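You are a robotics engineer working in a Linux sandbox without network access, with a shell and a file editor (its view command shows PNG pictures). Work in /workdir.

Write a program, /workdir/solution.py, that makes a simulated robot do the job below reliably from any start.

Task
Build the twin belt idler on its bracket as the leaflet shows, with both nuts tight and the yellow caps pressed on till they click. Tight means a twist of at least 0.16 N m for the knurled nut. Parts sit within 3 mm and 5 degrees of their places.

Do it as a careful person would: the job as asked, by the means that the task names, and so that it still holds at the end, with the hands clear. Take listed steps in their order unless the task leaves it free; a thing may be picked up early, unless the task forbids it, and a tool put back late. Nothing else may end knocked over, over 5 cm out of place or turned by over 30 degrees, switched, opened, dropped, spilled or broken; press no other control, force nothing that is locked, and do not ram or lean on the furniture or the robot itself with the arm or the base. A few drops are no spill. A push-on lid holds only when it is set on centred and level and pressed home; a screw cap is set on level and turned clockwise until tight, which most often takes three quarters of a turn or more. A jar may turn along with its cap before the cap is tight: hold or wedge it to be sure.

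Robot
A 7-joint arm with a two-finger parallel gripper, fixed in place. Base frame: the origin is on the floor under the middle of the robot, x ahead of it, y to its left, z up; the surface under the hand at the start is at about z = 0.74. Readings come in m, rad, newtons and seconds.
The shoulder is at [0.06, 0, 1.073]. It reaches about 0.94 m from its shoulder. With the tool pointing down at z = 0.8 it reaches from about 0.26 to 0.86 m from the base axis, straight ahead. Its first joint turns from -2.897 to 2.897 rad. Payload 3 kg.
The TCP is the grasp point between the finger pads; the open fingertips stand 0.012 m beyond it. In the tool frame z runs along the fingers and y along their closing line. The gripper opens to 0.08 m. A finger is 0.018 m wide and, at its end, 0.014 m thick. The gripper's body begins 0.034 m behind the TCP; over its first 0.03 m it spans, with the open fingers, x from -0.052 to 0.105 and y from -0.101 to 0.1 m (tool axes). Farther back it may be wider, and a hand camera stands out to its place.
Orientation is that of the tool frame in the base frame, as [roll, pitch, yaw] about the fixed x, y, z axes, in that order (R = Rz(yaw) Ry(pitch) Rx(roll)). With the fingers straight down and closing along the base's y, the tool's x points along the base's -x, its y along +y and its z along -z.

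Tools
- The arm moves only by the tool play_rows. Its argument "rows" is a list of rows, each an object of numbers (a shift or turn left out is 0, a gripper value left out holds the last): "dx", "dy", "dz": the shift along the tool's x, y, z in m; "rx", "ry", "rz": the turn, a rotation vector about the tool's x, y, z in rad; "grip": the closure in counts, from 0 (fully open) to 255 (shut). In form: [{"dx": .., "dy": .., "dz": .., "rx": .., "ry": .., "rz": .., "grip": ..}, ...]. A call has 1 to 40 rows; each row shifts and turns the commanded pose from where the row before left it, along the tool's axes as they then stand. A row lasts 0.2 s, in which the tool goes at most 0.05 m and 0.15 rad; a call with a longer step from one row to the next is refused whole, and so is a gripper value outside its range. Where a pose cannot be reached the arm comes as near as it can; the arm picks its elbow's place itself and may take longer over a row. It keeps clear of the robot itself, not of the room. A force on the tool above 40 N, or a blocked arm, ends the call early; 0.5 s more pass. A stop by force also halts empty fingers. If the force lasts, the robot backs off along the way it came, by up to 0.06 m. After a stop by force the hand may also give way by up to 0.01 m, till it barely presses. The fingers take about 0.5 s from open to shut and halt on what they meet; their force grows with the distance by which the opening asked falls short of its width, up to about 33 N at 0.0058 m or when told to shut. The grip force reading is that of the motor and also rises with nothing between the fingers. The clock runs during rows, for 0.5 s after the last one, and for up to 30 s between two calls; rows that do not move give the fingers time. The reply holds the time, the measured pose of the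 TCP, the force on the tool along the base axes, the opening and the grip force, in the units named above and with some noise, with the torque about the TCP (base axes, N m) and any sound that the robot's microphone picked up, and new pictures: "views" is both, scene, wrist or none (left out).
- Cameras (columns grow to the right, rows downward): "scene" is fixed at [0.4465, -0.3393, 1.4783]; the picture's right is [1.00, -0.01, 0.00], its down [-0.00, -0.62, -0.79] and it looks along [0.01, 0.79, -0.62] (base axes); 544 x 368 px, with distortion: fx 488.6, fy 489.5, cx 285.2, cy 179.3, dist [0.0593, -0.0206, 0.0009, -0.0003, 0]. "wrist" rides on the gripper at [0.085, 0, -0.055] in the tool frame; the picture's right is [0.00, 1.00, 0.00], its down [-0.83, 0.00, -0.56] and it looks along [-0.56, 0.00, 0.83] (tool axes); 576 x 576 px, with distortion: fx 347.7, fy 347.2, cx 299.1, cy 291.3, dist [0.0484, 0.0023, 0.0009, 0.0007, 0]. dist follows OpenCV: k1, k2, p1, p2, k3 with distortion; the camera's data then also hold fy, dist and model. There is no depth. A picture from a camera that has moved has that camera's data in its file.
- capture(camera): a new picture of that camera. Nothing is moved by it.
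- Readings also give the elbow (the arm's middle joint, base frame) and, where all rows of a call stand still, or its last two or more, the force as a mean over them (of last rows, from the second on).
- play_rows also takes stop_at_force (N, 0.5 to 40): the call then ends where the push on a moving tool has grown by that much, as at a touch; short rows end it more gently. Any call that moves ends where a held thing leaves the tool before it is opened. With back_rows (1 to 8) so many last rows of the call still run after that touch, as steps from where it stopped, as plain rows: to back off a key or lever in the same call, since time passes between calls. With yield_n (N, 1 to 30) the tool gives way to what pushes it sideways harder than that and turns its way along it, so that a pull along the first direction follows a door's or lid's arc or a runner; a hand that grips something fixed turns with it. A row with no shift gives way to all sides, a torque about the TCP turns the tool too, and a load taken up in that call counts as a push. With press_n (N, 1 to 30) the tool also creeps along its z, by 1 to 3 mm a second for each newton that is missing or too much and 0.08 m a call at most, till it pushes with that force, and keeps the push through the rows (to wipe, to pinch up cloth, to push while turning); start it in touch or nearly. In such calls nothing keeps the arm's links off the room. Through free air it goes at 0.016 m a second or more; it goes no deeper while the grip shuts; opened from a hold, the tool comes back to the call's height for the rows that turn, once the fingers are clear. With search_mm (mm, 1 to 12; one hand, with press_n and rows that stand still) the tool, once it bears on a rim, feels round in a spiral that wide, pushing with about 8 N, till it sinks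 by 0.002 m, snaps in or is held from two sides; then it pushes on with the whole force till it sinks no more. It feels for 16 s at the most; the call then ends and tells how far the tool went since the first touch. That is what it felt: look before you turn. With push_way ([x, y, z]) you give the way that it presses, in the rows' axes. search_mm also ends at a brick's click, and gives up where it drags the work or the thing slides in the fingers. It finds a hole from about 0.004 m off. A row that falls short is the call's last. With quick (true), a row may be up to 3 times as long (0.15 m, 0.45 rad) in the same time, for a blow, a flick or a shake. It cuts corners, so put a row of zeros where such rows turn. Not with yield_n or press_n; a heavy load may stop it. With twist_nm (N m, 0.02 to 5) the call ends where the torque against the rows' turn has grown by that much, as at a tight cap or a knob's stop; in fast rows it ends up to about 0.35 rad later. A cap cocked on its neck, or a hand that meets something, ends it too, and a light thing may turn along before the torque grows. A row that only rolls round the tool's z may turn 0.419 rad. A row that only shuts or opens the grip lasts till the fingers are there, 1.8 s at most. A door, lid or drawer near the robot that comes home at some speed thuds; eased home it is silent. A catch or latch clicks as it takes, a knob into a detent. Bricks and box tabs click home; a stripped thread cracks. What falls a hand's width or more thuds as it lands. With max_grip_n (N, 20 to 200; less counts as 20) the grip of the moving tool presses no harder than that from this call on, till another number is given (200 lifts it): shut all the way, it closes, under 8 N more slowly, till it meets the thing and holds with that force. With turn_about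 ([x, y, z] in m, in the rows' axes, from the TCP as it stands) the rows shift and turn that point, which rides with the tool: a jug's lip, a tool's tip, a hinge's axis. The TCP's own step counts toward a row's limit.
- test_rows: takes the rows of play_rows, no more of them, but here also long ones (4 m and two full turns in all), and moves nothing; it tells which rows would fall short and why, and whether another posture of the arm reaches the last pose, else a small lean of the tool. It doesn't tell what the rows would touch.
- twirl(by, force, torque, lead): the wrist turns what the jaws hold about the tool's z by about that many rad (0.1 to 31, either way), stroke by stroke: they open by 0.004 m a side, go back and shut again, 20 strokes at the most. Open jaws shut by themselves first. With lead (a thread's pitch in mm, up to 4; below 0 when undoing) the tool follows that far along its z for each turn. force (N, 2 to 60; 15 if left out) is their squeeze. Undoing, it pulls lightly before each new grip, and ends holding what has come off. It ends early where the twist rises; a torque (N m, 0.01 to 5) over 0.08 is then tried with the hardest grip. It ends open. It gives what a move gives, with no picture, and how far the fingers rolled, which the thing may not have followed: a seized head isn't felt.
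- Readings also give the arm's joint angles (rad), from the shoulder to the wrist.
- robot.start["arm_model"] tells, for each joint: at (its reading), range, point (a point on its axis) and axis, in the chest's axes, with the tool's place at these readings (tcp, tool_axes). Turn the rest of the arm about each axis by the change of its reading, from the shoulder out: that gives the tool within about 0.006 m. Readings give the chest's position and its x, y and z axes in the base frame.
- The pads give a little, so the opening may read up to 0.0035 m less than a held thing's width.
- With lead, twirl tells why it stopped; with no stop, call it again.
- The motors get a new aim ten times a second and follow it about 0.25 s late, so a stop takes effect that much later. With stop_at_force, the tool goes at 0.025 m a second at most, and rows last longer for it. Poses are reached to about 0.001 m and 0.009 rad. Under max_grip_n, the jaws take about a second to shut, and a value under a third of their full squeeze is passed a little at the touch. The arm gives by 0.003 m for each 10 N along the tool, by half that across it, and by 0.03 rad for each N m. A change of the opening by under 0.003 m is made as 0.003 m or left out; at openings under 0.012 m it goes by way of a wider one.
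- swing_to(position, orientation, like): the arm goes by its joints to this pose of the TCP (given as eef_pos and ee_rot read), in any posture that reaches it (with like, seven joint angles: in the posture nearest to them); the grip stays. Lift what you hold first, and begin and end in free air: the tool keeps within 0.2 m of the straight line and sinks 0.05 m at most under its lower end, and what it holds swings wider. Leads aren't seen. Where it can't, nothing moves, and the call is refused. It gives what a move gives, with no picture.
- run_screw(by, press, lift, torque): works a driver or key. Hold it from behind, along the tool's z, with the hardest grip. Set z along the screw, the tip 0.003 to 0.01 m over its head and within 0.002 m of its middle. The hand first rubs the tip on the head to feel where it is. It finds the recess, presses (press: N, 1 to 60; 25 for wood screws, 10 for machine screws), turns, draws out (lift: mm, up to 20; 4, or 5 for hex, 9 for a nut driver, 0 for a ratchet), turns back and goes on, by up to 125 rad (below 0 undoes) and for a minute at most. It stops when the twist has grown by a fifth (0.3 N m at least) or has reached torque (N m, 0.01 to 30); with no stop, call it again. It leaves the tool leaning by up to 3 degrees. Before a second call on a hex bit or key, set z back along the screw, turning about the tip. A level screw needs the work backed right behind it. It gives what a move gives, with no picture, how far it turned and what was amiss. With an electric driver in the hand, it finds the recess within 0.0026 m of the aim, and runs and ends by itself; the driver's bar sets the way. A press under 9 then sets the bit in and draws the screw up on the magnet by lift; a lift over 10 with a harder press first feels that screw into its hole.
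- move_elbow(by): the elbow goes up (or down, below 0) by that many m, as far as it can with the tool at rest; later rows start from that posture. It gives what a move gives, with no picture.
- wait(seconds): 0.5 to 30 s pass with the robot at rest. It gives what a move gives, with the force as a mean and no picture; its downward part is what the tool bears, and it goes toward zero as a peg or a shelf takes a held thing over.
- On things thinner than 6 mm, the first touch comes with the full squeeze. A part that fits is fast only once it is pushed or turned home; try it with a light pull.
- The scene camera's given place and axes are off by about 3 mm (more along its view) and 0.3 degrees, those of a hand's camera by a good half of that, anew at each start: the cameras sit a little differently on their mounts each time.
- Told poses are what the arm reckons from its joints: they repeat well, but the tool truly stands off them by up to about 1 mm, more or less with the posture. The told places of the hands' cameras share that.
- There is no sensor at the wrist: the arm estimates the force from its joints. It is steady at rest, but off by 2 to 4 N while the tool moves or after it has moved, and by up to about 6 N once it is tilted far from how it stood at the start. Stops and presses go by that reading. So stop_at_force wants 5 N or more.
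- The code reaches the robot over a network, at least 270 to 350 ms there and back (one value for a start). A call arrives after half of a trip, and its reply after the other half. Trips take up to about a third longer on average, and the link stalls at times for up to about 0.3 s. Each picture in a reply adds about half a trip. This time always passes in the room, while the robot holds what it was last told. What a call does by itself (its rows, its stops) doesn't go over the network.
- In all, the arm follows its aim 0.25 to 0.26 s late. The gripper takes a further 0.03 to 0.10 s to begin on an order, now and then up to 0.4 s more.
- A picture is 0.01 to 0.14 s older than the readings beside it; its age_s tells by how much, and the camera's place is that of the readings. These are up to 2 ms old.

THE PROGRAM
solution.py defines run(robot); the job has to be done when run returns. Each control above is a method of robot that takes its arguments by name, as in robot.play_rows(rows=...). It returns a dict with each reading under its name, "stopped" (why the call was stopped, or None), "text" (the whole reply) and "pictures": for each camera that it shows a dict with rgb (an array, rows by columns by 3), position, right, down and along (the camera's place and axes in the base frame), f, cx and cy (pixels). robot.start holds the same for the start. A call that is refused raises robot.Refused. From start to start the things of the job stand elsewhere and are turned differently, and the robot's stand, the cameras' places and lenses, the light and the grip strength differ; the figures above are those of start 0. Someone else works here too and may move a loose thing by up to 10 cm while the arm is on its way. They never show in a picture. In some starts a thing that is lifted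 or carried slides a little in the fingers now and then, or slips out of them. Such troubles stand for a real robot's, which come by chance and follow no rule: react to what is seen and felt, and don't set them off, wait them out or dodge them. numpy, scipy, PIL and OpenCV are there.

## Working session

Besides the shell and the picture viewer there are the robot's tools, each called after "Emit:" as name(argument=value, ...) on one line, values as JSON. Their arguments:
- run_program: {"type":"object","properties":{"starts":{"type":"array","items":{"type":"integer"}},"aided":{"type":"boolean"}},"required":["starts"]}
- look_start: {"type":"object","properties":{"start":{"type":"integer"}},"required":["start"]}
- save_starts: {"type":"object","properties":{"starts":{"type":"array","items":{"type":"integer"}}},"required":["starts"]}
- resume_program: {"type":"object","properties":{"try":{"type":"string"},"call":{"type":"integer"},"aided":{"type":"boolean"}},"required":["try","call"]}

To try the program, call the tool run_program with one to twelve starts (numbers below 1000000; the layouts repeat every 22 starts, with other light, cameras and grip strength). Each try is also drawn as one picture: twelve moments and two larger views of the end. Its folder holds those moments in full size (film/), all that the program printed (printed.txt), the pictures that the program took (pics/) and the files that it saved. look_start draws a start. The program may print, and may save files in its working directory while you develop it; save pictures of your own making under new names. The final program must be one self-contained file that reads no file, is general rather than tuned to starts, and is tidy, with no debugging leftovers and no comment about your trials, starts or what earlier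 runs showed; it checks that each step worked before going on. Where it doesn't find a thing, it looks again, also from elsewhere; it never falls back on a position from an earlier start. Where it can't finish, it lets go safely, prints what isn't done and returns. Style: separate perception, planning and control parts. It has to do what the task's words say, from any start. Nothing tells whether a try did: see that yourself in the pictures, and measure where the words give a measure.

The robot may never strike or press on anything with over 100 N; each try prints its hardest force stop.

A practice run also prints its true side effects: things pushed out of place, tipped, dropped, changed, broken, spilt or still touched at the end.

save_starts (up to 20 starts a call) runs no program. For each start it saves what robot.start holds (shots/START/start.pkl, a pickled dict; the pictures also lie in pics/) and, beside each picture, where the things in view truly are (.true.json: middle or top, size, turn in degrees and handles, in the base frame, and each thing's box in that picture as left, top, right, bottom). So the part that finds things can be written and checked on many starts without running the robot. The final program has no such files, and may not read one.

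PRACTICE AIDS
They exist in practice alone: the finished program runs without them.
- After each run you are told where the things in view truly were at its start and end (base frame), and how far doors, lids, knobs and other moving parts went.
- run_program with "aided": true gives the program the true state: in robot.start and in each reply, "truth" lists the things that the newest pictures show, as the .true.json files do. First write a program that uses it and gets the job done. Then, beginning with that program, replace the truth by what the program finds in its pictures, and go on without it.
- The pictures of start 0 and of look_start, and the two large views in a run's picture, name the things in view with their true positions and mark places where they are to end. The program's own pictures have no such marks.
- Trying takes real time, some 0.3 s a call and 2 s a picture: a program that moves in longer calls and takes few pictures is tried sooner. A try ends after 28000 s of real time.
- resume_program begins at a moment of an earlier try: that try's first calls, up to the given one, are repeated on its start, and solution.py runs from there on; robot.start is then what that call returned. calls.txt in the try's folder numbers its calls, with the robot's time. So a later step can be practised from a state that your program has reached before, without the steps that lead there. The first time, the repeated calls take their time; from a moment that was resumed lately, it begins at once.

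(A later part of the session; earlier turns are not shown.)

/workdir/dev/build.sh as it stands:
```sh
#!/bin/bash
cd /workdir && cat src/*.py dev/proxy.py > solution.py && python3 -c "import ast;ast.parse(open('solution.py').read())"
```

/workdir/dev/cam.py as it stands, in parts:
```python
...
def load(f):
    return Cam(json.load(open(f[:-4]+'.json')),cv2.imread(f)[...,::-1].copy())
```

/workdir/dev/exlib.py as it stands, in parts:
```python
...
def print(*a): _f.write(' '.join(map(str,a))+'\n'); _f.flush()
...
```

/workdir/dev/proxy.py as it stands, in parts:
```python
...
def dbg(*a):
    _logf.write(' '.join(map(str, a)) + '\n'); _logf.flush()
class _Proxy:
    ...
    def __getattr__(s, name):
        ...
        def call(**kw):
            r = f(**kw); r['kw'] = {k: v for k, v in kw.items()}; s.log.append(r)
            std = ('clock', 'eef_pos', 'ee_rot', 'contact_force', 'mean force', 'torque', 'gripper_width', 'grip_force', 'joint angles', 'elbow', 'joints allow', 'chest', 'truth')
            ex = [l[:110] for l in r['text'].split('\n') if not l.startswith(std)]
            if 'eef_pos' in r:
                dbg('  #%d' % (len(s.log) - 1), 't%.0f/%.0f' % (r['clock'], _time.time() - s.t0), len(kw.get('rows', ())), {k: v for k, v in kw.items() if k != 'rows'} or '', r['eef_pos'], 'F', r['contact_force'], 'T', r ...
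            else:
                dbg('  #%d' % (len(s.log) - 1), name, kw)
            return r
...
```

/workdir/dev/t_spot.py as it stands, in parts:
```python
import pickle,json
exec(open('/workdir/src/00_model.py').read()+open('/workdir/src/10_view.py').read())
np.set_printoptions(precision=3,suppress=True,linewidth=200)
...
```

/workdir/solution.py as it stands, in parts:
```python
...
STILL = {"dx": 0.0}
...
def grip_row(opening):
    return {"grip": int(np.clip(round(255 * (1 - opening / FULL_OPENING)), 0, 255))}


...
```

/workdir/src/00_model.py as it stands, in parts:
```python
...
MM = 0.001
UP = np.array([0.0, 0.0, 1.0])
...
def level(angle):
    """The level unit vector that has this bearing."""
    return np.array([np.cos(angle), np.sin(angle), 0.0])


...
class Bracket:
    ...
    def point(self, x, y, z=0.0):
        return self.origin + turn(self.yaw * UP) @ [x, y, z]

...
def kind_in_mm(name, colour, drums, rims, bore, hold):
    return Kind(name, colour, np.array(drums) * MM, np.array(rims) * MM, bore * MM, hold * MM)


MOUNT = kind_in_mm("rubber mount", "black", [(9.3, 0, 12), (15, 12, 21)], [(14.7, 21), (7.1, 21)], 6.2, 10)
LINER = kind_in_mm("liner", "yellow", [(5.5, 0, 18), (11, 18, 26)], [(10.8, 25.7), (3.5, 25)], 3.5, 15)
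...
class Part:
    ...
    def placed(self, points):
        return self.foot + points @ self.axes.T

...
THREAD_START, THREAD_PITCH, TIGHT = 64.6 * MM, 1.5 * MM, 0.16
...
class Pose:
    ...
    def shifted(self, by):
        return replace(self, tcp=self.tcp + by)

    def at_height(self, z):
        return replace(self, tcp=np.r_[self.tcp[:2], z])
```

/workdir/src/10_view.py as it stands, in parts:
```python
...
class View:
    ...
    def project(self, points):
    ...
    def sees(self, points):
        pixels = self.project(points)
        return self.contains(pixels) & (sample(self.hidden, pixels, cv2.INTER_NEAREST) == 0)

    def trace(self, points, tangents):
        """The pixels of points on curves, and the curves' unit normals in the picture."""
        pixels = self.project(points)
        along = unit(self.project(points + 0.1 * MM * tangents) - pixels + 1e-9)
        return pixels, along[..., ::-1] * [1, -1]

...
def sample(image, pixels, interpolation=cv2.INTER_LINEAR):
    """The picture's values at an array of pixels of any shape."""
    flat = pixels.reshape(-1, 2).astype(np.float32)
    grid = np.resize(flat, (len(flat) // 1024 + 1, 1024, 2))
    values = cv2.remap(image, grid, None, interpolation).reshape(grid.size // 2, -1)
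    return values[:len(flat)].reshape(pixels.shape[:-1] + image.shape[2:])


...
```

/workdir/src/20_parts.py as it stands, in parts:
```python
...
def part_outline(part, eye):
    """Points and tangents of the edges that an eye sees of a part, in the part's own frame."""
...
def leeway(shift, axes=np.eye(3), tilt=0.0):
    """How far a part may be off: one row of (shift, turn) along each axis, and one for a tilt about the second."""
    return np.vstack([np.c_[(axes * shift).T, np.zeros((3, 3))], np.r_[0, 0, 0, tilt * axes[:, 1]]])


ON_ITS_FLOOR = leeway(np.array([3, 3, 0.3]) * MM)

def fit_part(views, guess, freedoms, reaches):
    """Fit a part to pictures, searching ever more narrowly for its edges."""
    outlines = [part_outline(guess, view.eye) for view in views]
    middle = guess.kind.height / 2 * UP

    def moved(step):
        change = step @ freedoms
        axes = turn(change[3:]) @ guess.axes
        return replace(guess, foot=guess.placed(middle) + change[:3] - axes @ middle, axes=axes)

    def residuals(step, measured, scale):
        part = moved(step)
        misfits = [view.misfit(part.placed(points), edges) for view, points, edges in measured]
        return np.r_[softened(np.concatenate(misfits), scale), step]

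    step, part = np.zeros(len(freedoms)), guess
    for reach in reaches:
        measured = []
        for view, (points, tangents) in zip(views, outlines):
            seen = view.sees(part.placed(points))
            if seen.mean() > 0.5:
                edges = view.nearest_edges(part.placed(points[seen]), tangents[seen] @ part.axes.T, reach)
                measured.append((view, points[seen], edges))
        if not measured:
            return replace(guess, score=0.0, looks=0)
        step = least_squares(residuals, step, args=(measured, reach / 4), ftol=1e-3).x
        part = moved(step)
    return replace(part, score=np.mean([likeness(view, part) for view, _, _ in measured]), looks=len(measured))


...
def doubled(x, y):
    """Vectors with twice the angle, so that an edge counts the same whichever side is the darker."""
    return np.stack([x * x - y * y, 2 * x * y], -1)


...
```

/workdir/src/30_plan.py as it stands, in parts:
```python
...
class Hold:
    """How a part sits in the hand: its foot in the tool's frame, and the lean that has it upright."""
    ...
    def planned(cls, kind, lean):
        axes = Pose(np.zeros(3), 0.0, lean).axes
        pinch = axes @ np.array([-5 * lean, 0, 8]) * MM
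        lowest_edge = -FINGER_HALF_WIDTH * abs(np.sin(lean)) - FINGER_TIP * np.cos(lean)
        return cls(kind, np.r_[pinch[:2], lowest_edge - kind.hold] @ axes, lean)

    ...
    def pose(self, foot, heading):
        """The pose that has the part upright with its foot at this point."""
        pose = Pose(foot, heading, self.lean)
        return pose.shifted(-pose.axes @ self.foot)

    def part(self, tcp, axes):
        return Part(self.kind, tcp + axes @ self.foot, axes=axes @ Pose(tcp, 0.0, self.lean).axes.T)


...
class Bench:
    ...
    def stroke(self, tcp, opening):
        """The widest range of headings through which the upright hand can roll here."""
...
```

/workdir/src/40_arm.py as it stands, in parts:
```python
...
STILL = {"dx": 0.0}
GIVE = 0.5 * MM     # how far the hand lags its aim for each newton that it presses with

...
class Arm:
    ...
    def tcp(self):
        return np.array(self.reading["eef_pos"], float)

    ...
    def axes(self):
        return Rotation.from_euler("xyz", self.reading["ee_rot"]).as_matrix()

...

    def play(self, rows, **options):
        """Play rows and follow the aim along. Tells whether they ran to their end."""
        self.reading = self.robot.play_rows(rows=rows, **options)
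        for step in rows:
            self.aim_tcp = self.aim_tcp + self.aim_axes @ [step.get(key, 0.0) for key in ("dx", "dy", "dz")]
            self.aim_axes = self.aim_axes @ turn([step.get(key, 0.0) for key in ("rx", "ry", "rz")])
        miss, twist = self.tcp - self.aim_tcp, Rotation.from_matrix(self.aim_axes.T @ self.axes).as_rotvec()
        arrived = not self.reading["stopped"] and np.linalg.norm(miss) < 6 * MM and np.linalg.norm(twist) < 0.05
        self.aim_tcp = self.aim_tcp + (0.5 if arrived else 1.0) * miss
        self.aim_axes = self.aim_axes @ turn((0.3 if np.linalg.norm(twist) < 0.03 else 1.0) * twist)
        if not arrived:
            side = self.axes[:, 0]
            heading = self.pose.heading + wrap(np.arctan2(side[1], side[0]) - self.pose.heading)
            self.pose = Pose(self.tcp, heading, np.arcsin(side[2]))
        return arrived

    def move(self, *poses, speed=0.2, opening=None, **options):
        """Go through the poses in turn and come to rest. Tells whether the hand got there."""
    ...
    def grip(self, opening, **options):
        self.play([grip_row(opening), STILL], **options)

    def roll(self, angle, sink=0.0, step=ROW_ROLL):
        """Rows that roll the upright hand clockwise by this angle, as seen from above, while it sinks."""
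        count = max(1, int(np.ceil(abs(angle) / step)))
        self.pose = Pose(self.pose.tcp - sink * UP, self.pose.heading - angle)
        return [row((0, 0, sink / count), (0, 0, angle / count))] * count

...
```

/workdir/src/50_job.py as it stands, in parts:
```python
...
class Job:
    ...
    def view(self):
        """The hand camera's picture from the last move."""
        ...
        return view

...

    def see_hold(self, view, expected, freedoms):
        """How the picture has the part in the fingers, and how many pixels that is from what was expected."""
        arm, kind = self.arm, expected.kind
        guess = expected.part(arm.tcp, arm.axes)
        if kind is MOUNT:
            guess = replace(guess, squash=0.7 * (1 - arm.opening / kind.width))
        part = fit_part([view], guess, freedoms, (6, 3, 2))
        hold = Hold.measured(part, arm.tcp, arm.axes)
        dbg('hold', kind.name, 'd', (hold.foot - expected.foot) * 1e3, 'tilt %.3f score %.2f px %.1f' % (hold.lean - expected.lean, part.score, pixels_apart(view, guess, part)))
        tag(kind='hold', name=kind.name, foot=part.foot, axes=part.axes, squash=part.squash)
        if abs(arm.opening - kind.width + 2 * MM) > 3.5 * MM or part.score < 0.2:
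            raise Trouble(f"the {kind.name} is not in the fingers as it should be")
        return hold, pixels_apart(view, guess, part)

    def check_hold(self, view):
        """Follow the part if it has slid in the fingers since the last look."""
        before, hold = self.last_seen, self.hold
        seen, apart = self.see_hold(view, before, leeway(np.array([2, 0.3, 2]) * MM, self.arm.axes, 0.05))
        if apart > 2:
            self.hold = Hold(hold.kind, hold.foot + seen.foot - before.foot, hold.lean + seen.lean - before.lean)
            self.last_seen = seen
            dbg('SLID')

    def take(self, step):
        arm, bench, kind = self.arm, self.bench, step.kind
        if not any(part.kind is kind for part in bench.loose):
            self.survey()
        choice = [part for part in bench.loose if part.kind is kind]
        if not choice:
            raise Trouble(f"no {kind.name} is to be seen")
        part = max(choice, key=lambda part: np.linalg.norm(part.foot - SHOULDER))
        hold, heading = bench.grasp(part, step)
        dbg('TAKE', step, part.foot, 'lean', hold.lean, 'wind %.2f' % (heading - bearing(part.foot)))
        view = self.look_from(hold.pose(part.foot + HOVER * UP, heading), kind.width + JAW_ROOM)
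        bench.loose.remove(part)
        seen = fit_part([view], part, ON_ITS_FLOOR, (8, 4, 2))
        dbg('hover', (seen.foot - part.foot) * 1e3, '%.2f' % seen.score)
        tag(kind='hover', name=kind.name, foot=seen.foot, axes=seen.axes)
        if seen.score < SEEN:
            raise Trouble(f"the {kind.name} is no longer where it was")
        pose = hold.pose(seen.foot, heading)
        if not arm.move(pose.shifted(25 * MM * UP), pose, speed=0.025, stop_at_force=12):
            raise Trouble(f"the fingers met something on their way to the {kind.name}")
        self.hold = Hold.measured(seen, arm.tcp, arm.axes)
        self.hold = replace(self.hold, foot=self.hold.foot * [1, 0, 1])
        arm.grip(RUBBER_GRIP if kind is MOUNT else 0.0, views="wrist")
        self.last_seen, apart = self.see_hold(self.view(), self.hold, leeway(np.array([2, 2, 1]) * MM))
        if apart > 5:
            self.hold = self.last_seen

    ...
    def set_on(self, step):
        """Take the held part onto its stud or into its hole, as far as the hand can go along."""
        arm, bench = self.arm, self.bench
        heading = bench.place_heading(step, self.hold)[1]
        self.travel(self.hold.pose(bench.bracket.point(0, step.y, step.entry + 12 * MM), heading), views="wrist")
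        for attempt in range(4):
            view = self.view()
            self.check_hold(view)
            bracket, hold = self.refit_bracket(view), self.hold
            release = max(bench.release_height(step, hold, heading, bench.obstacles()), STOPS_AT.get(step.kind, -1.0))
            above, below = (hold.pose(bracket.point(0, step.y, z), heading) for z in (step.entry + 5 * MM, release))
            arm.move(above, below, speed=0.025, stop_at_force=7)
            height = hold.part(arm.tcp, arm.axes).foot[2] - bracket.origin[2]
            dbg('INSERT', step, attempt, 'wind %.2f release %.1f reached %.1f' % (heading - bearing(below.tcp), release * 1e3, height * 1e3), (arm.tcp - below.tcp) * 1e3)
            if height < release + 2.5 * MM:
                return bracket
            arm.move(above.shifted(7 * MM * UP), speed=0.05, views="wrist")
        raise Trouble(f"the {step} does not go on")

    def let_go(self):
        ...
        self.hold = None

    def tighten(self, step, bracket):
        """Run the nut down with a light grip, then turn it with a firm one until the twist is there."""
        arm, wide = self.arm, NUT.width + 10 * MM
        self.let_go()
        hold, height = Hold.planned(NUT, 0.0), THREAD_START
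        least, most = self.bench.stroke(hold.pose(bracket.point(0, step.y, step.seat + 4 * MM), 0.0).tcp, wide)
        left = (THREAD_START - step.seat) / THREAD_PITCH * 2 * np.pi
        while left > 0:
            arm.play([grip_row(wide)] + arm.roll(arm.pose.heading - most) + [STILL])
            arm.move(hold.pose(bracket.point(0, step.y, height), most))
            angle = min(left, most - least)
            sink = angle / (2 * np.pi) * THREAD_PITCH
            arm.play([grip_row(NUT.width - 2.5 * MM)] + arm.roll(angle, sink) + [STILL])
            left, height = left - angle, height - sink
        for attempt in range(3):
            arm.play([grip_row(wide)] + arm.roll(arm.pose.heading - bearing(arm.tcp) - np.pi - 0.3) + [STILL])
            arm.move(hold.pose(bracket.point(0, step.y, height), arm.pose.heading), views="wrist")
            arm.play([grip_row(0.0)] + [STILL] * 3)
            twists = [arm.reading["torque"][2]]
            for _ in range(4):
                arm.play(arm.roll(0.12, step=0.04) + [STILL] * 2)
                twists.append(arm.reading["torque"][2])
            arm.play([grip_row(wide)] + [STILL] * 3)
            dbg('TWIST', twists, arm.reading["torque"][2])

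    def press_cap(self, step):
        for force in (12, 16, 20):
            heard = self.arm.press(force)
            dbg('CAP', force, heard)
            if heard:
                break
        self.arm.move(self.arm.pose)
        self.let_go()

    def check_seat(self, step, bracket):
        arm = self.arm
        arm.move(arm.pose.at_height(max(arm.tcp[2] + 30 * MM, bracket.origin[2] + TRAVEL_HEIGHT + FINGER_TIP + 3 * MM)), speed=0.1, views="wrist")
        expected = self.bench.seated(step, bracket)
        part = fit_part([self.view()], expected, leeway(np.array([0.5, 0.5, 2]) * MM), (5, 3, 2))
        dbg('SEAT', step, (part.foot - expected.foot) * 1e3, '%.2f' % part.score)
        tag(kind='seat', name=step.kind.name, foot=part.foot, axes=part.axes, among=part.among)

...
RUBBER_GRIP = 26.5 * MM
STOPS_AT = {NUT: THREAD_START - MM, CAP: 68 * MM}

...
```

```bash
cd /workdir && python3 - <<'E'
p='src/00_model.py'; s=open(p).read()
a=s.index('MOUNT = kind_in_mm'); b=s.index('KINDS = ')
s=s[:a]+'''MOUNT = kind_in_mm("rubber mount", "black", [(9.3, 0, 12), (15, 12, 21)], [(14.9, 20.7), (7.1, 21)], 6.2, 10)
LINER = kind_in_mm("liner", "yellow", [(5.5, 0, 18), (11, 18, 26)], [(10.8, 25.7), (3.9, 24.9)], 3.9, 15)
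SPACER = kind_in_mm("spacer", "yellow", [(12, 0, 10)], [(12, 9.6), (6.3, 9.5)], 6.3, 2.5)
BEARING = kind_in_mm("bearing", "red", [(16, 0, 10)], [(16, 9.5), (13.7, 9.6), (8.9, 9.7), (6.3, 9.5)], 6.3, 2.5)
TUBE = kind_in_mm("tube", "steel", [(9, 0, 14)], [(9, 13.6), (6.3, 13.5)], 6.3, 4)
PLAIN_PULLEY = kind_in_mm("plain pulley", "steel", [(28, 0, 32)], [(28, 31.6), (16.2, 31)], 16.2, 21)
RIBBED_PULLEY = kind_in_mm("ribbed pulley", "black", [(26, 0, 29), (28, 29, 32)], [(28, 31.6), (16.2, 31)], 16.2, 21)
SHIELD = kind_in_mm("shield", "steel", [(23, 0, 2), (12, 2.7, 10)], [(12, 9.6), (6.3, 9.5)], 6.3, 4.5)
NUT = kind_in_mm("nut", "black", [(15, 1.2, 12)], [(14.9, 11.3), (5.3, 11.4)], 5.3, 3)
CAP = kind_in_mm("cap", "yellow", [(9, 0, 15)], [(9, 12.7), (6.9, 15)], 0, 5)
'''+s[b:]
open(p,'w').write(s)
E
python3 dev/tune.py | grep -v '^     ('; grep -n '^  #7[4-9]' runs/015_start100/log.txt | cut -c1-330; head -3 runs/015_start100/calls.txt | cut -c1-200; sed -n '75,78p' runs/015_start100/calls.txt | cut -c1-200
```

```text
near side far (hover | down), in mm of radius
  rubber mount 15 min [0.85 0.72] mean [ 0.88  0.78  0.01 -0.04  0.07  0.17  0.1 ] sd [0.2  0.19 0.27 0.28 0.03]
         liner 15 min [0.7  0.77] mean [ 0.75  0.8  -0.01 -0.03  0.02  0.1  -0.13] sd [0.18 0.12 0.24 0.51 0.08]
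        spacer 15 min [0.79 0.82] mean [ 0.84  0.85 -0.24 -0.01 -0.14  0.09  0.27] sd [0.19 0.13 0.4  0.19 0.05]
       bearing 14 min [0.53 0.46] mean [ 0.78  0.77 -0.25 -0.01 -0.23  0.02 -0.11] sd [0.3  0.18 0.23 0.25 0.37]
          tube 15 min [0.44 0.43] mean [ 0.67  0.69 -0.37 -0.06 -0.22  0.12 -0.09] sd [0.22 0.15 0.3  0.33 0.57]
  plain pulley 15 min [0.62 0.73] mean [ 0.7   0.8  -0.08  0.06 -0.16 -0.08  0.18] sd [0.23 0.18 0.26 0.19 0.29]
 ribbed pulley 15 min [0.62 0.68] mean [ 0.69  0.73 -0.05  0.02 -0.32 -0.21 -0.2 ] sd [0.23 0.15 0.27 0.07 0.13]
        shield 15 min [0.6  0.54] mean [ 0.69  0.61 -0.02 -0.05 -0.08 -0.05  0.22] sd [0.13 0.12 0.23 0.1  0.04]
           nut 1 min [0.71 0.81] mean [ 0.71  0.81 -0.39 -0.12  0.38  0.55 -0.62] sd [0. 0. 0. 0. 0.]
           cap 1 min [0.87 0.79] mean [ 0.87  0.79  0.01 -0.19  0.14  0.1   0.08] sd [0. 0. 0. 0. 0.]

143:  #74 t227/153 2 {'views': 'wrist'} [0.2306, 0.6274, 0.7638] F [0.2, -1.5, 4.1] T 0.09 q7 0.038 w 0.0172 27.0 
145:  #75 t230/156 12 {'views': 'wrist'} [0.4576, 0.5885, 0.8665] F [-1.4, -1.2, -0.1] T 0.16 q7 -0.021 w 0.0172 27.1 
149:  #76 t234/159 16 {'stop_at_force': 7} [0.4552, 0.5856, 0.8288] F [1.4, -0.2, 0.2] T -0.01 q7 -0.021 w 0.0172 26.9 ['stopped in row 11: the force on the tool changed by as much as was asked; the commanded pose now lies on the r']
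151:  #77 t236/162 6 {'views': 'wrist'} [0.4562, 0.5843, 0.8678] F [-0.7, 1.1, -1.3] T 0.14 q7 -0.019 w 0.0172 27.5 
154:  #78 t239/165 16 {'stop_at_force': 7} [0.4561, 0.5857, 0.8278] F [-0.8, -0.5, 0.0] T 0.07 q7 -0.009 w 0.0172 26.6 ['stopped in row 11: the force on the tool changed by as much as was asked; the commanded pose now lies on the r']
156:  #79 t241/167 7 {'views': 'wrist'} [0.4552, 0.5842, 0.8681] F [-1.5, -1.2, -1.0] T 0.09 q7 -0.007 w 0.0172 27.1 
1 2.7 s play_rows
2 5.4 s play_rows
3 8.4 s play_rows
75 230.2 s play_rows
76 233.5 s play_rows
77 235.5 s play_rows
78 238.8 s play_rows
```

```bash
cd /workdir && cat > dev/exp.sh <<'E'
#!/bin/bash
# exp.sh FILE : src + experiment (defines run) + proxy
cd /workdir && cat src/*.py $1 dev/proxy.py > solution.py && python3 -c "import ast;ast.parse(open('solution.py').read())"
E
chmod +x dev/exp.sh; sed -i 's/ex = \[l\[:110\]/ex = [l[:_W]/; s/^_logf = /_W = globals().get("_W", 110)\n_logf = /' dev/proxy.py
cat > dev/e1.py <<'E'
_W=600
def run(robot):
    robot.play_rows(rows=[STILL]*3, press_n=4, search_mm=3, views='wrist')
    robot.play_rows(rows=[STILL]*3)
    robot.play_rows(rows=[grip_row(0.03)]+[STILL]*3, views='wrist')
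    robot.play_rows(rows=[{'dz':-0.02}]*3+[STILL]*3, views='wrist')
E
dev/exp.sh dev/e1.py
```

```text
(no output)
```

Emit:
resume_program(try="runs/015_start100", call=76)

```text
start 100: the program ran to its end; ended at 258 s after 4 calls; force stops 0; side effects: none; picture: runs/016_start100/film.png
truly, at the start (base frame, m): spacer ring middle [0.123, 0.686, 0.753], turned -27.0 degrees; ball bearing middle [0.153, 0.761, 0.753], turned -27.0 degrees; ball bearing middle [0.263, 0.703, 0.753], turned -27.0 degrees; distance tube middle [0.23, 0.63, 0.755], turned -27.0 degrees; plain pulley middle [0.672, 0.419, 0.764], turned -55.0 degrees; dust shield middle [0.605, 0.372, 0.753], turned -55.0 degrees; rubber mount middle [0.233, 0.809, 0.758], turned -27.0 degrees; mount liner middle [0.78, 0.287, 0.761], turned -55.0 degrees; spacer ring middle [0.176, 0.658, 0.753], turned -27.0 degrees; ball bearing middle [0.208, 0.732, 0.753], turned -27.0 degrees; ball bearing middle [0.318, 0.675, 0.753], turned -27.0 degrees; distance tube middle [0.278, 0.605, 0.755], turned -27.0 degrees; ribbed pulley middle [0.724, 0.345, 0.764], turned -55.0 degrees; dust shield middle [0.654, 0.302, 0.753], turned -55.0 degrees; rubber mount middle [0.312, 0.768, 0.758], turned -27.0 degrees; mount liner middle [0.731, 0.252, 0.761], turned -55.0 degrees
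truly, at the end (base frame, m): spacer ring middle [0.459, 0.588, 0.767], turned -56.0 degrees; ball bearing middle [0.459, 0.588, 0.777], turned -56.0 degrees; ball bearing middle [0.263, 0.703, 0.753], turned -28.0 degrees; distance tube middle [0.458, 0.588, 0.789], turned -46.0 degrees; plain pulley middle [0.672, 0.419, 0.764], turned -55.0 degrees; dust shield middle [0.605, 0.372, 0.753], turned -55.0 degrees; rubber mount middle [0.421, 0.625, 0.76], turned -74.0 degrees; mount liner middle [0.421, 0.625, 0.766], turned -39.0 degrees; spacer ring middle [0.518, 0.529, 0.767], turned -58.0 degrees; ball bearing middle [0.518, 0.529, 0.777], turned -56.0 degrees; ball bearing middle [0.318, 0.675, 0.753], turned -28.0 degrees; distance tube middle [0.279, 0.605, 0.755], turned -28.0 degrees; ribbed pulley middle [0.724, 0.345, 0.764], turned -55.0 degrees; dust shield middle [0.654, 0.302, 0.753], turned -55.0 degrees; rubber mount middle [0.555, 0.492, 0.76], turned -38.0 degrees; mount liner middle [0.555, 0.492, 0.766], turned -18.0 degrees
```

```bash
cd /workdir && cat runs/016_start100/log.txt; python3 - <<'E'
import pickle
L=pickle.load(open('/workdir/runs/016_start100/log.pkl','rb'))
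print({k:v for k,v in L[1].items() if k not in('pictures','text')})
E
```

```text
  #1 t252/49 3 {'press_n': 4, 'search_mm': 3, 'views': 'wrist'} [0.4566, 0.5858, 0.804] F [-0.8, 0.2, 1.3] T 0.21 q7 -0.014 w 0.0172 26.9 ['the tool went since the first touch: [0.0003, 0.0, 0.0]', 'stopped in row 3: it sank and bears again, or is held from two sides; the commanded pose is now the measured one']
  #2 t254/53 3  [0.4566, 0.5858, 0.804] F [-1.0, -0.1, 0.4] T 0.2 q7 -0.014 w 0.0172 27.2 
  #3 t255/56 4 {'views': 'wrist'} [0.4566, 0.5858, 0.804] F [-0.9, -0.1, 0.3] T 0.2 q7 -0.014 w 0.0301 0.0 
  #4 t258/57 6 {'views': 'wrist'} [0.4559, 0.5854, 0.8633] F [-1.3, -0.5, 0.0] T 0.06 q7 -0.009 w 0.0301 0.0 
{'stopped': 'stopped in row 3: it sank and bears again, or is held from two sides; the commanded pose is now the measured one', 'clock': 252.0, 'eef_pos': [0.4566, 0.5858, 0.804], 'ee_rot': [-3.141, 0.014, -2.168], 'contact_force': [-0.8, 0.2, 1.3], 'mean force': [0.76, 0.46, 4.59], 'torque': [-0.18, 0.03, 0.21], 'gripper_width': 0.0172, 'grip_force': 26.9, 'joint angles': [0.997, 0.829, -0.026, 1.536, 0.026, 0.763, -0.014], 'elbow': [0.2179, 0.241, 1.226], "joints allow a turn about the tool's z of": [2.443, -4.014], 'the tool went since the first touch': [0.0003, 0.0, 0.0], 'chest position': [-0.0001, 0.0001, 1.0731], 'chest axes': [[1.0, 0.0, 0.0], [0.0, 1.0, 0.0], [0.0, 0.0, 1.0]], 'stopped in row 3': 'it sank and bears again, or is held from two sides; the commanded pose is now the measured one', 'kw': {'rows': [{'dx': 0.0}, {'dx': 0.0}, {'dx': 0.0}], 'press_n': 4, 'search_mm': 3, 'views': 'wrist'}}
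```

```bash
cd /workdir && rm dev/pairs.pkl; for f in runs/01[45]_*/log.txt; do echo $f $(grep -o ' w [0-9.]* [0-9.]*' $f | awk '$3>5{printf "%s:%d\n",$2,$3}' | sort | uniq -c | sort -rn | head -5 | awk '{printf "%s ",$2}'); done; grep -n "twirl\|twist" runs/01[01]_start8/*.txt | cut -c1-260 | head -20
```

```text
runs/014_start100/log.txt 0.0266:7 0.0266:6
runs/014_start101/log.txt 0.0258:11 0.0258:12
runs/014_start102/log.txt 0.0263:9
runs/014_start103/log.txt 0.0257:11 0.0257:12 0.0257:10
runs/014_start109/log.txt 0.0262:9 0.0262:8
runs/014_start117/log.txt 0.0257:13 0.0257:12 0.026:16
runs/015_start100/log.txt 0.0172:27 0.0231:27 0.031:27 0.031:26 0.0231:26
runs/015_start109/log.txt 0.017:38 0.0211:38 0.031:38 0.031:37 0.0227:38
runs/015_start117/log.txt 0.017:40 0.0167:41 0.0229:41 0.0307:40 0.0208:41
```

```bash
cd /workdir && python3 - <<'E'
p='src/20_parts.py'; s=open(p).read()
s=s.replace('''def fit_part(views, guess, freedoms, reaches):''','''def slide_to_match(view, part, ways, reach):
    """The part, shifted along two ways to where the picture's edges agree best with its outline."""
    points, tangents = part_outline(part, view.eye)
    seen = view.sees(part.placed(points))
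    if not seen.any():
        return part
    points, tangents = part.placed(points[seen]), tangents[seen] @ part.axes.T
    shifts = np.array(list(product(np.arange(-reach, reach, 0.3 * MM), repeat=2))) @ ways
    expected = doubled(*view.trace(points, tangents)[1].T)
    agreement = (sample(view.grain, view.project(points + shifts[:, None])) * expected).sum(2).mean(1)
    return replace(part, foot=part.foot + shifts[np.argmax(agreement - 0.08 * np.linalg.norm(shifts, axis=1) / reach)])


def fit_part(views, guess, freedoms, reaches):''')
open(p,'w').write(s)

p='src/40_arm.py'; s=open(p).read()
s=s.replace('''    def play(self, rows, **options):''','''    def play(self, rows, in_touch=False, **options):''')
s=s.replace('''        self.aim_tcp = self.aim_tcp + (0.5 if arrived else 1.0) * miss
''','''        if arrived and in_touch:
            return True
        self.aim_tcp = self.aim_tcp + (0.5 if arrived else 1.0) * miss
''')
s=s.replace('''    def roll(self,''','''    def feel_round(self, radius, force=8.0):
        """Push down lightly while going round in a spiral, so that a part that has caught finds its way on."""
        middle = self.pose.shifted(-force * YIELD * UP)
        count = 8 * round(1 + radius / (0.7 * MM))
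        spiral = [middle.shifted(radius * (i + 1) / count * level(i * np.pi / 4)) for i in range(count)]
        self.move(middle, *spiral, middle, in_touch=True)
        self.pose = replace(self.pose, tcp=self.tcp)

    def lower(self, z):
        """Go straight down to this height, feeling round wherever the load catches. Tells whether it got there."""
        caught, radii = np.inf, []
        for _ in range(10):
            self.move(self.pose.at_height(z), speed=0.025, stop_at_force=8)
            dbg('lower', '%.1f' % ((self.tcp[2] - z) * 1e3), radii)
            if self.tcp[2] < z + 1.5 * MM:
                return True
            if self.tcp[2] < caught - 2 * MM:
                caught, radii = self.tcp[2], [1.2 * MM, 3 * MM]
            if not radii:
                break
            self.feel_round(radii.pop(0))
        return False

    def roll(self,''')
s=s.replace('''GIVE = 0.5 * MM ''','''YIELD = 0.3 * MM    # how far the arm gives for each newton along the fingers
GIVE = 0.5 * MM ''')
open(p,'w').write(s)

p='src/50_job.py'; s=open(p).read()
s=s.replace('''        part = fit_part([view], guess, freedoms, (6, 3, 2))
        hold =''','''        part = fit_part([view], slide_to_match(view, guess, ways, 5 * MM), freedoms, (3, 2))
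        hold =''')
s=s.replace('def see_hold(self, view, expected, freedoms):','def see_hold(self, view, expected, ways, freedoms):')
s=s.replace('''self.see_hold(view, before, leeway(np.array([2, 0.3, 2]) * MM, self.arm.axes, 0.05))
        if apart > 2:''','''self.see_hold(view, before, self.arm.axes.T[::2], leeway(np.array([1, 0.3, 1]) * MM, self.arm.axes, 0.03))
        if apart > 2.5:''')
s=s.replace("seen = fit_part([view], part, ON_ITS_FLOOR, (8, 4, 2))","seen = fit_part([view], slide_to_match(view, part, LEVEL_WAYS, 4 * MM), ON_ITS_FLOOR, (2, 2))")
s=s.replace("self.see_hold(self.view(), self.hold, leeway(np.array([2, 2, 1]) * MM))","self.see_hold(self.view(), self.hold, LEVEL_WAYS, ON_ITS_FLOOR)")
s=s.replace('''arm.grip(RUBBER_GRIP if kind is MOUNT else 0.0, views="wrist")''','''arm.grip(RUBBER_GRIP if kind is MOUNT else 0.0, max_grip_n=24 if kind in (NUT, CAP) else 200, views="wrist")''')
s=s.replace('''            arm.move(above, below, speed=0.025, stop_at_force=7)
''','''            arm.move(above, speed=0.025)
            arrived = arm.lower(below.tcp[2])
''').replace("            if height < release + 2.5 * MM:\n","            if arrived:\n").replace("for attempt in range(4):\n            view","for attempt in range(2):\n            view")
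a=s.index('    def tighten('); b=s.index('    def press_cap')
s=s[:a]+'''    def tighten(self, step, bracket):
        """Turn the nut down stroke by stroke, until the twist is there at the end of several strokes."""
        arm, wide = self.arm, NUT.width + 10 * MM
        self.let_go()
        hold, height, felt = Hold.planned(NUT, 0.0), THREAD_START, 0
        least, most = self.bench.stroke(hold.pose(bracket.point(0, step.y, step.seat + 4 * MM), 0.0).tcp, wide)
        for _ in range(20):
            left = (height - step.seat) / THREAD_PITCH * 2 * np.pi
            angle = np.clip(left, 1.0, most - least)
            sink = min(angle, left) / (2 * np.pi) * THREAD_PITCH
            start = (least + most + angle) / 2
            arm.play(arm.roll(arm.pose.heading - start) + [STILL])
            arm.move(hold.pose(bracket.point(0, step.y, height), start))
            arm.play([grip_row(0.0)] + arm.roll(angle - 0.1, sink) + arm.roll(0.1, step=0.05) + [STILL] * 3, in_touch=True)
            loaded = arm.reading["torque"][2]
            arm.play([grip_row(wide)] + [STILL] * 2)
            twist, height = loaded - arm.reading["torque"][2], height - sink
            dbg('TWIST left %.1f angle %.1f twist %.2f' % (left, angle, twist))
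            felt += twist > TIGHT and left < 2 * np.pi
            if felt == 4:
                break

'''+s[b:]
s=s.replace("STOPS_AT = {NUT: THREAD_START - MM, CAP: 68 * MM}","STOPS_AT = {NUT: THREAD_START + 0.5 * MM, CAP: 70 * MM}\nLEVEL_WAYS = np.eye(3)[:2]")
s=s.replace("leeway(np.array([0.5, 0.5, 2]) * MM), (5, 3, 2))","leeway(np.array([0.5, 0.5, 2]) * MM), (4, 2))")
open(p,'w').write(s)
E
dev/build.sh; grep -n "snap\|press_n" runs/01[01]_start8/*.txt runs/009_start8/*.txt | cut -c1-300 | head
```

```text
(no output)
```

Emit:
run_program(starts=[100,109,117,118,119,120])

```text
start 100: the program ran to its end; ended at 836 s after 325 calls; force stops 0; side effects: none; picture: runs/017_start100/film.png
truly, at the start (base frame, m): spacer ring middle [0.123, 0.686, 0.753], turned -27.0 degrees; ball bearing middle [0.153, 0.761, 0.753], turned -27.0 degrees; ball bearing middle [0.263, 0.703, 0.753], turned -27.0 degrees; distance tube middle [0.23, 0.63, 0.755], turned -27.0 degrees; plain pulley middle [0.672, 0.419, 0.764], turned -55.0 degrees; dust shield middle [0.605, 0.372, 0.753], turned -55.0 degrees; rubber mount middle [0.233, 0.809, 0.758], turned -27.0 degrees; mount liner middle [0.78, 0.287, 0.761], turned -55.0 degrees; spacer ring middle [0.176, 0.658, 0.753], turned -27.0 degrees; ball bearing middle [0.208, 0.732, 0.753], turned -27.0 degrees; ball bearing middle [0.318, 0.675, 0.753], turned -27.0 degrees; distance tube middle [0.278, 0.605, 0.755], turned -27.0 degrees; ribbed pulley middle [0.724, 0.345, 0.764], turned -55.0 degrees; dust shield middle [0.654, 0.302, 0.753], turned -55.0 degrees; rubber mount middle [0.312, 0.768, 0.758], turned -27.0 degrees; mount liner middle [0.731, 0.252, 0.761], turned -55.0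 degrees
truly, at the end (base frame, m): plain pulley middle [0.458, 0.588, 0.789], turned -32.0 degrees; dust shield middle [0.517, 0.528, 0.811], turned -38.0 degrees; rubber mount middle [0.422, 0.625, 0.76], turned -77.0 degrees; mount liner middle [0.422, 0.625, 0.766], turned -38.0 degrees; ribbed pulley middle [0.518, 0.529, 0.789], turned -32.0 degrees; dust shield middle [0.459, 0.588, 0.811], turned -25.0 degrees; rubber mount middle [0.554, 0.492, 0.76], turned -38.0 degrees; mount liner middle [0.555, 0.492, 0.766], turned -20.0 degrees; knurled nut middle [0.518, 0.529, 0.823], turned -41.0 degrees; thread cap middle [0.518, 0.529, 0.836], turned -29.0 degrees; knurled nut middle [0.459, 0.588, 0.823], turned -28.0 degrees; thread cap middle [0.459, 0.588, 0.836], turned -17.0 degrees; idler bracket middle [0.488, 0.558, 0.793], turned -45.0 degrees; idler leaflet middle [0.628, 0.766, 0.873], turned -54.0 degrees; pulley parts board middle [0.655, 0.308, 0.75], turned -55.0 degrees; bearing parts board middle [0.234, 0.713, 0.744], turned -28.0 degrees

start 109: the program ran to its end; ended at 885 s after 339 calls; force stops 0; side effects: none; picture: runs/017_start109/film.png
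truly, at the start (base frame, m): spacer ring middle [0.061, 0.699, 0.753], turned -46.0 degrees; ball bearing middle [0.113, 0.761, 0.753], turned -46.0 degrees; ball bearing middle [0.199, 0.672, 0.753], turned -46.0 degrees; distance tube middle [0.144, 0.613, 0.755], turned -46.0 degrees; plain pulley middle [0.73, 0.437, 0.764], turned -43.0 degrees; dust shield middle [0.674, 0.376, 0.753], turned -43.0 degrees; rubber mount middle [0.204, 0.782, 0.758], turned -46.0 degrees; mount liner middle [0.863, 0.33, 0.761], turned -43.0 degrees; spacer ring middle [0.102, 0.656, 0.753], turned -46.0 degrees; ball bearing middle [0.156, 0.716, 0.753], turned -46.0 degrees; ball bearing middle [0.242, 0.627, 0.753], turned -46.0 degrees; distance tube middle [0.182, 0.574, 0.755], turned -46.0 degrees; ribbed pulley middle [0.796, 0.376, 0.764], turned -43.0 degrees; dust shield middle [0.736, 0.319, 0.753], turned -43.0 degrees; mount liner middle [0.822, 0.286, 0.761], turned -43.0 degrees; knurled nut middle [0.615, 0.33, 0.754], turned -43.0 degrees
truly, at the end (base frame, m): plain pulley middle [0.459, 0.588, 0.789], turned -19.0 degrees; dust shield middle [0.517, 0.528, 0.811], turned -26.0 degrees; rubber mount middle [0.422, 0.625, 0.76], turned -101.0 degrees; mount liner middle [0.422, 0.625, 0.766], turned -35.0 degrees; ribbed pulley middle [0.518, 0.529, 0.789], turned -20.0 degrees; dust shield middle [0.458, 0.588, 0.811], turned -12.0 degrees; rubber mount middle [0.554, 0.492, 0.76], turned -56.0 degrees; mount liner middle [0.554, 0.492, 0.766], turned 4.0 degrees; knurled nut middle [0.518, 0.529, 0.823], turned -24.0 degrees; thread cap middle [0.518, 0.529, 0.836], turned -15.0 degrees; knurled nut middle [0.458, 0.588, 0.823], turned -12.0 degrees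; thread cap middle [0.458, 0.588, 0.836], turned -3.0 degrees; idler bracket middle [0.488, 0.558, 0.793], turned -45.0 degrees; idler leaflet middle [0.568, 0.751, 0.873], turned -53.0 degrees; pulley parts board middle [0.735, 0.325, 0.75], turned -43.0 degrees; bearing parts board middle [0.174, 0.69, 0.744], turned -46.0 degrees

start 117: the program ran to its end; ended at 154 s after 42 calls; force stops 0; side effects: idler mount1 is still touched; picture: runs/017_start117/film.png
truly, at the start (base frame, m): spacer ring middle [0.104, 0.745, 0.753], turned -36.0 degrees; ball bearing middle [0.144, 0.815, 0.753], turned -36.0 degrees; ball bearing middle [0.245, 0.742, 0.753], turned -36.0 degrees; distance tube middle [0.201, 0.675, 0.755], turned -36.0 degrees; plain pulley middle [0.675, 0.389, 0.764], turned -42.0 degrees; dust shield middle [0.62, 0.328, 0.753], turned -42.0 degrees; rubber mount middle [0.23, 0.851, 0.758], turned -36.0 degrees; mount liner middle [0.81, 0.285, 0.761], turned -42.0 degrees; spacer ring middle [0.153, 0.71, 0.753], turned -36.0 degrees; ball bearing middle [0.195, 0.778, 0.753], turned -36.0 degrees; ball bearing middle [0.295, 0.706, 0.753], turned -36.0 degrees; distance tube middle [0.246, 0.643, 0.755], turned -36.0 degrees; ribbed pulley middle [0.742, 0.329, 0.764], turned -42.0 degrees; dust shield middle [0.684, 0.271, 0.753], turned -42.0 degrees; rubber mount middle [0.303, 0.798, 0.758], turned -36.0 degrees; mount liner middle [0.77, 0.24, 0.761], turned -42.0 degrees
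truly, at the end (base frame, m): spacer ring middle [0.104, 0.745, 0.753], turned -36.0 degrees; ball bearing middle [0.144, 0.815, 0.753], turned -36.0 degrees; ball bearing middle [0.245, 0.742, 0.753], turned -36.0 degrees; distance tube middle [0.201, 0.675, 0.755], turned -36.0 degrees; plain pulley middle [0.675, 0.389, 0.764], turned -42.0 degrees; dust shield middle [0.62, 0.328, 0.753], turned -42.0 degrees; rubber mount middle [0.421, 0.625, 0.76], turned -81.0 degrees; mount liner middle [0.81, 0.285, 0.761], turned -42.0 degrees; spacer ring middle [0.152, 0.71, 0.753], turned -36.0 degrees; ball bearing middle [0.194, 0.778, 0.753], turned -36.0 degrees; ball bearing middle [0.295, 0.706, 0.753], turned -36.0 degrees; distance tube middle [0.245, 0.643, 0.755], turned -36.0 degrees; ribbed pulley middle [0.742, 0.329, 0.764], turned -42.0 degrees; dust shield middle [0.684, 0.271, 0.753], turned -42.0 degrees; rubber mount middle [0.553, 0.491, 0.785], turned -51.0 degrees; mount liner middle [0.77, 0.24, 0.761], turned -42.0 degrees
   raise Trouble(f"the {kind.name} is not in the fingers as it should be")
<run_path>.Trouble: the rubber mount is not in the fingers as it should be

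start 118: the program ran to its end; ended at 887 s after 342 calls; force stops 0; side effects: none; picture: runs/017_start118/film.png
truly, at the start (base frame, m): spacer ring middle [0.631, 0.476, 0.753], turned -100.0 degrees; ball bearing middle [0.711, 0.469, 0.753], turned -100.0 degrees; ball bearing middle [0.689, 0.347, 0.753], turned -100.0 degrees; distance tube middle [0.609, 0.358, 0.755], turned -100.0 degrees; plain pulley middle [0.809, -0.166, 0.764], turned -83.0 degrees; dust shield middle [0.727, -0.176, 0.753], turned -83.0 degrees; rubber mount middle [0.781, 0.408, 0.758], turned -100.0 degrees; mount liner middle [0.841, -0.334, 0.761], turned -83.0 degrees; spacer ring middle [0.62, 0.417, 0.753], turned -100.0 degrees; ball bearing middle [0.7, 0.408, 0.753], turned -100.0 degrees; ball bearing middle [0.678, 0.286, 0.753], turned -100.0 degrees; distance tube middle [0.599, 0.304, 0.755], turned -100.0 degrees; ribbed pulley middle [0.819, -0.256, 0.764], turned -83.0 degrees; dust shield middle [0.737, -0.26, 0.753], turned -83.0 degrees; rubber mount middle [0.765, 0.319, 0.758], turned -100.0 degrees; mount liner middle [0.781, -0.341, 0.761], turned -83.0 degrees
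truly, at the end (base frame, m): plain pulley middle [0.74, 0.092, 0.789], turned -63.0 degrees; dust shield middle [0.74, 0.008, 0.811], turned -65.0 degrees; rubber mount middle [0.741, 0.144, 0.76], turned -146.0 degrees; mount liner middle [0.741, 0.144, 0.766], turned -70.0 degrees; ribbed pulley middle [0.74, 0.008, 0.789], turned -64.0 degrees; dust shield middle [0.74, 0.092, 0.811], turned -47.0 degrees; rubber mount middle [0.739, -0.044, 0.76], turned -115.0 degrees; mount liner middle [0.739, -0.044, 0.766], turned -41.0 degrees; knurled nut middle [0.74, 0.008, 0.823], turned -66.0 degrees; thread cap middle [0.74, 0.008, 0.836], turned -56.0 degrees; knurled nut middle [0.74, 0.092, 0.823], turned -54.0 degrees; thread cap middle [0.74, 0.092, 0.836], turned -46.0 degrees; idler bracket middle [0.74, 0.05, 0.793], turned -90.0 degrees; idler leaflet middle [1.01, -0.021, 0.873], turned -88.0 degrees; pulley parts board middle [0.741, -0.255, 0.75], turned -83.0 degrees; bearing parts board middle [0.689, 0.379, 0.744], turned -100.0 degrees

start 119: the program ran to its end; ended at 756 s after 289 calls; force stops 0; side effects: none; picture: runs/017_start119/film.png
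truly, at the start (base frame, m): spacer ring middle [0.612, 0.455, 0.753], turned -92.0 degrees; ball bearing middle [0.693, 0.46, 0.753], turned -92.0 degrees; ball bearing middle [0.689, 0.337, 0.753], turned -92.0 degrees; distance tube middle [0.609, 0.335, 0.755], turned -92.0 degrees; plain pulley middle [0.777, -0.232, 0.764], turned -109.0 degrees; dust shield middle [0.7, -0.205, 0.753], turned -109.0 degrees; rubber mount middle [0.771, 0.41, 0.758], turned -92.0 degrees; mount liner middle [0.732, -0.397, 0.761], turned -109.0 degrees; spacer ring middle [0.611, 0.395, 0.753], turned -92.0 degrees; ball bearing middle [0.691, 0.398, 0.753], turned -92.0 degrees; ball bearing middle [0.688, 0.275, 0.753], turned -92.0 degrees; distance tube middle [0.608, 0.28, 0.755], turned -92.0 degrees; ribbed pulley middle [0.747, -0.317, 0.764], turned -109.0 degrees; dust shield middle [0.671, -0.285, 0.753], turned -109.0 degrees; rubber mount middle [0.769, 0.32, 0.758], turned -92.0 degrees; mount liner middle [0.675, -0.377, 0.761], turned -109.0 degrees
truly, at the end (base frame, m): plain pulley middle [0.74, 0.091, 0.789], turned -83.0 degrees; dust shield middle [0.74, 0.008, 0.811], turned -90.0 degrees; ribbed pulley middle [0.74, 0.008, 0.789], turned -83.0 degrees; dust shield middle [0.74, 0.092, 0.811], turned -76.0 degrees; rubber mount middle [0.74, -0.044, 0.76], turned -92.0 degrees; mount liner middle [0.74, -0.044, 0.766], turned -62.0 degrees; knurled nut middle [0.74, 0.008, 0.823], turned -92.0 degrees; thread cap middle [0.592, -0.289, 0.755], turned -109.0 degrees; thread cap middle [0.658, -0.114, 0.747], turned -90.0 degrees; idler bracket middle [0.74, 0.05, 0.793], turned -90.0 degrees; pulley parts board middle [0.677, -0.282, 0.75],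 turned -109.0 degrees; idler leaflet middle [0.995, 0.139, 0.873], turned -88.0 degrees; bearing parts board middle [0.685, 0.368, 0.744], turned -92.0 degrees
each'})")
<run_path>.Trouble: the arm did not get there (stopped in row 11: the held thing left the tool; the commanded pose is now the measured one)

start 120: the program ran to its end; ended at 824 s after 317 calls; force stops 0; side effects: none; picture: runs/017_start120/film.png
truly, at the start (base frame, m): spacer ring middle [0.078, 0.694, 0.753], turned -39.0 degrees; ball bearing middle [0.122, 0.762, 0.753], turned -39.0 degrees; ball bearing middle [0.219, 0.684, 0.753], turned -39.0 degrees; distance tube middle [0.172, 0.619, 0.755], turned -39.0 degrees; plain pulley middle [0.731, 0.423, 0.764], turned -61.0 degrees; dust shield middle [0.66, 0.383, 0.753], turned -61.0 degrees; rubber mount middle [0.209, 0.794, 0.758], turned -39.0 degrees; mount liner middle [0.825, 0.281, 0.761], turned -61.0 degrees; spacer ring middle [0.125, 0.657, 0.753], turned -39.0 degrees; ball bearing middle [0.17, 0.723, 0.753], turned -39.0 degrees; ball bearing middle [0.267, 0.646, 0.753], turned -39.0 degrees; distance tube middle [0.215, 0.585, 0.755], turned -39.0 degrees; ribbed pulley middle [0.775, 0.345, 0.764], turned -61.0 degrees; dust shield middle [0.701, 0.309, 0.753], turned -61.0 degrees; rubber mount middle [0.28, 0.738, 0.758], turned -39.0 degrees; mount liner middle [0.772, 0.252, 0.761], turned -61.0 degrees
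truly, at the end (base frame, m): plain pulley middle [0.459, 0.588, 0.789], turned -37.0 degrees; dust shield middle [0.518, 0.528, 0.811], turned -44.0 degrees; rubber mount middle [0.422, 0.625, 0.76], turned -85.0 degrees; mount liner middle [0.422, 0.625, 0.766], turned -49.0 degrees; ribbed pulley middle [0.518, 0.529, 0.789], turned -37.0 degrees; dust shield middle [0.459, 0.588, 0.811], turned -30.0 degrees; rubber mount middle [0.554, 0.492, 0.76], turned -45.0 degrees; mount liner middle [0.555, 0.492, 0.766], turned -19.0 degrees; knurled nut middle [0.459, 0.588, 0.823], turned -39.0 degrees; thread cap middle [0.518, 0.528, 0.836], turned -33.0 degrees; knurled nut middle [0.518, 0.528, 0.823], turned -40.0 degrees; thread cap middle [0.459, 0.588, 0.836], turned -23.0 degrees; idler bracket middle [0.488, 0.558, 0.793], turned -45.0 degrees; idler leaflet middle [0.665, 0.751, 0.873], turned -42.0 degrees; pulley parts board middle [0.702, 0.316, 0.75], turned -61.0 degrees; bearing parts board middle [0.191, 0.7, 0.744], turned -39.0 degrees
```

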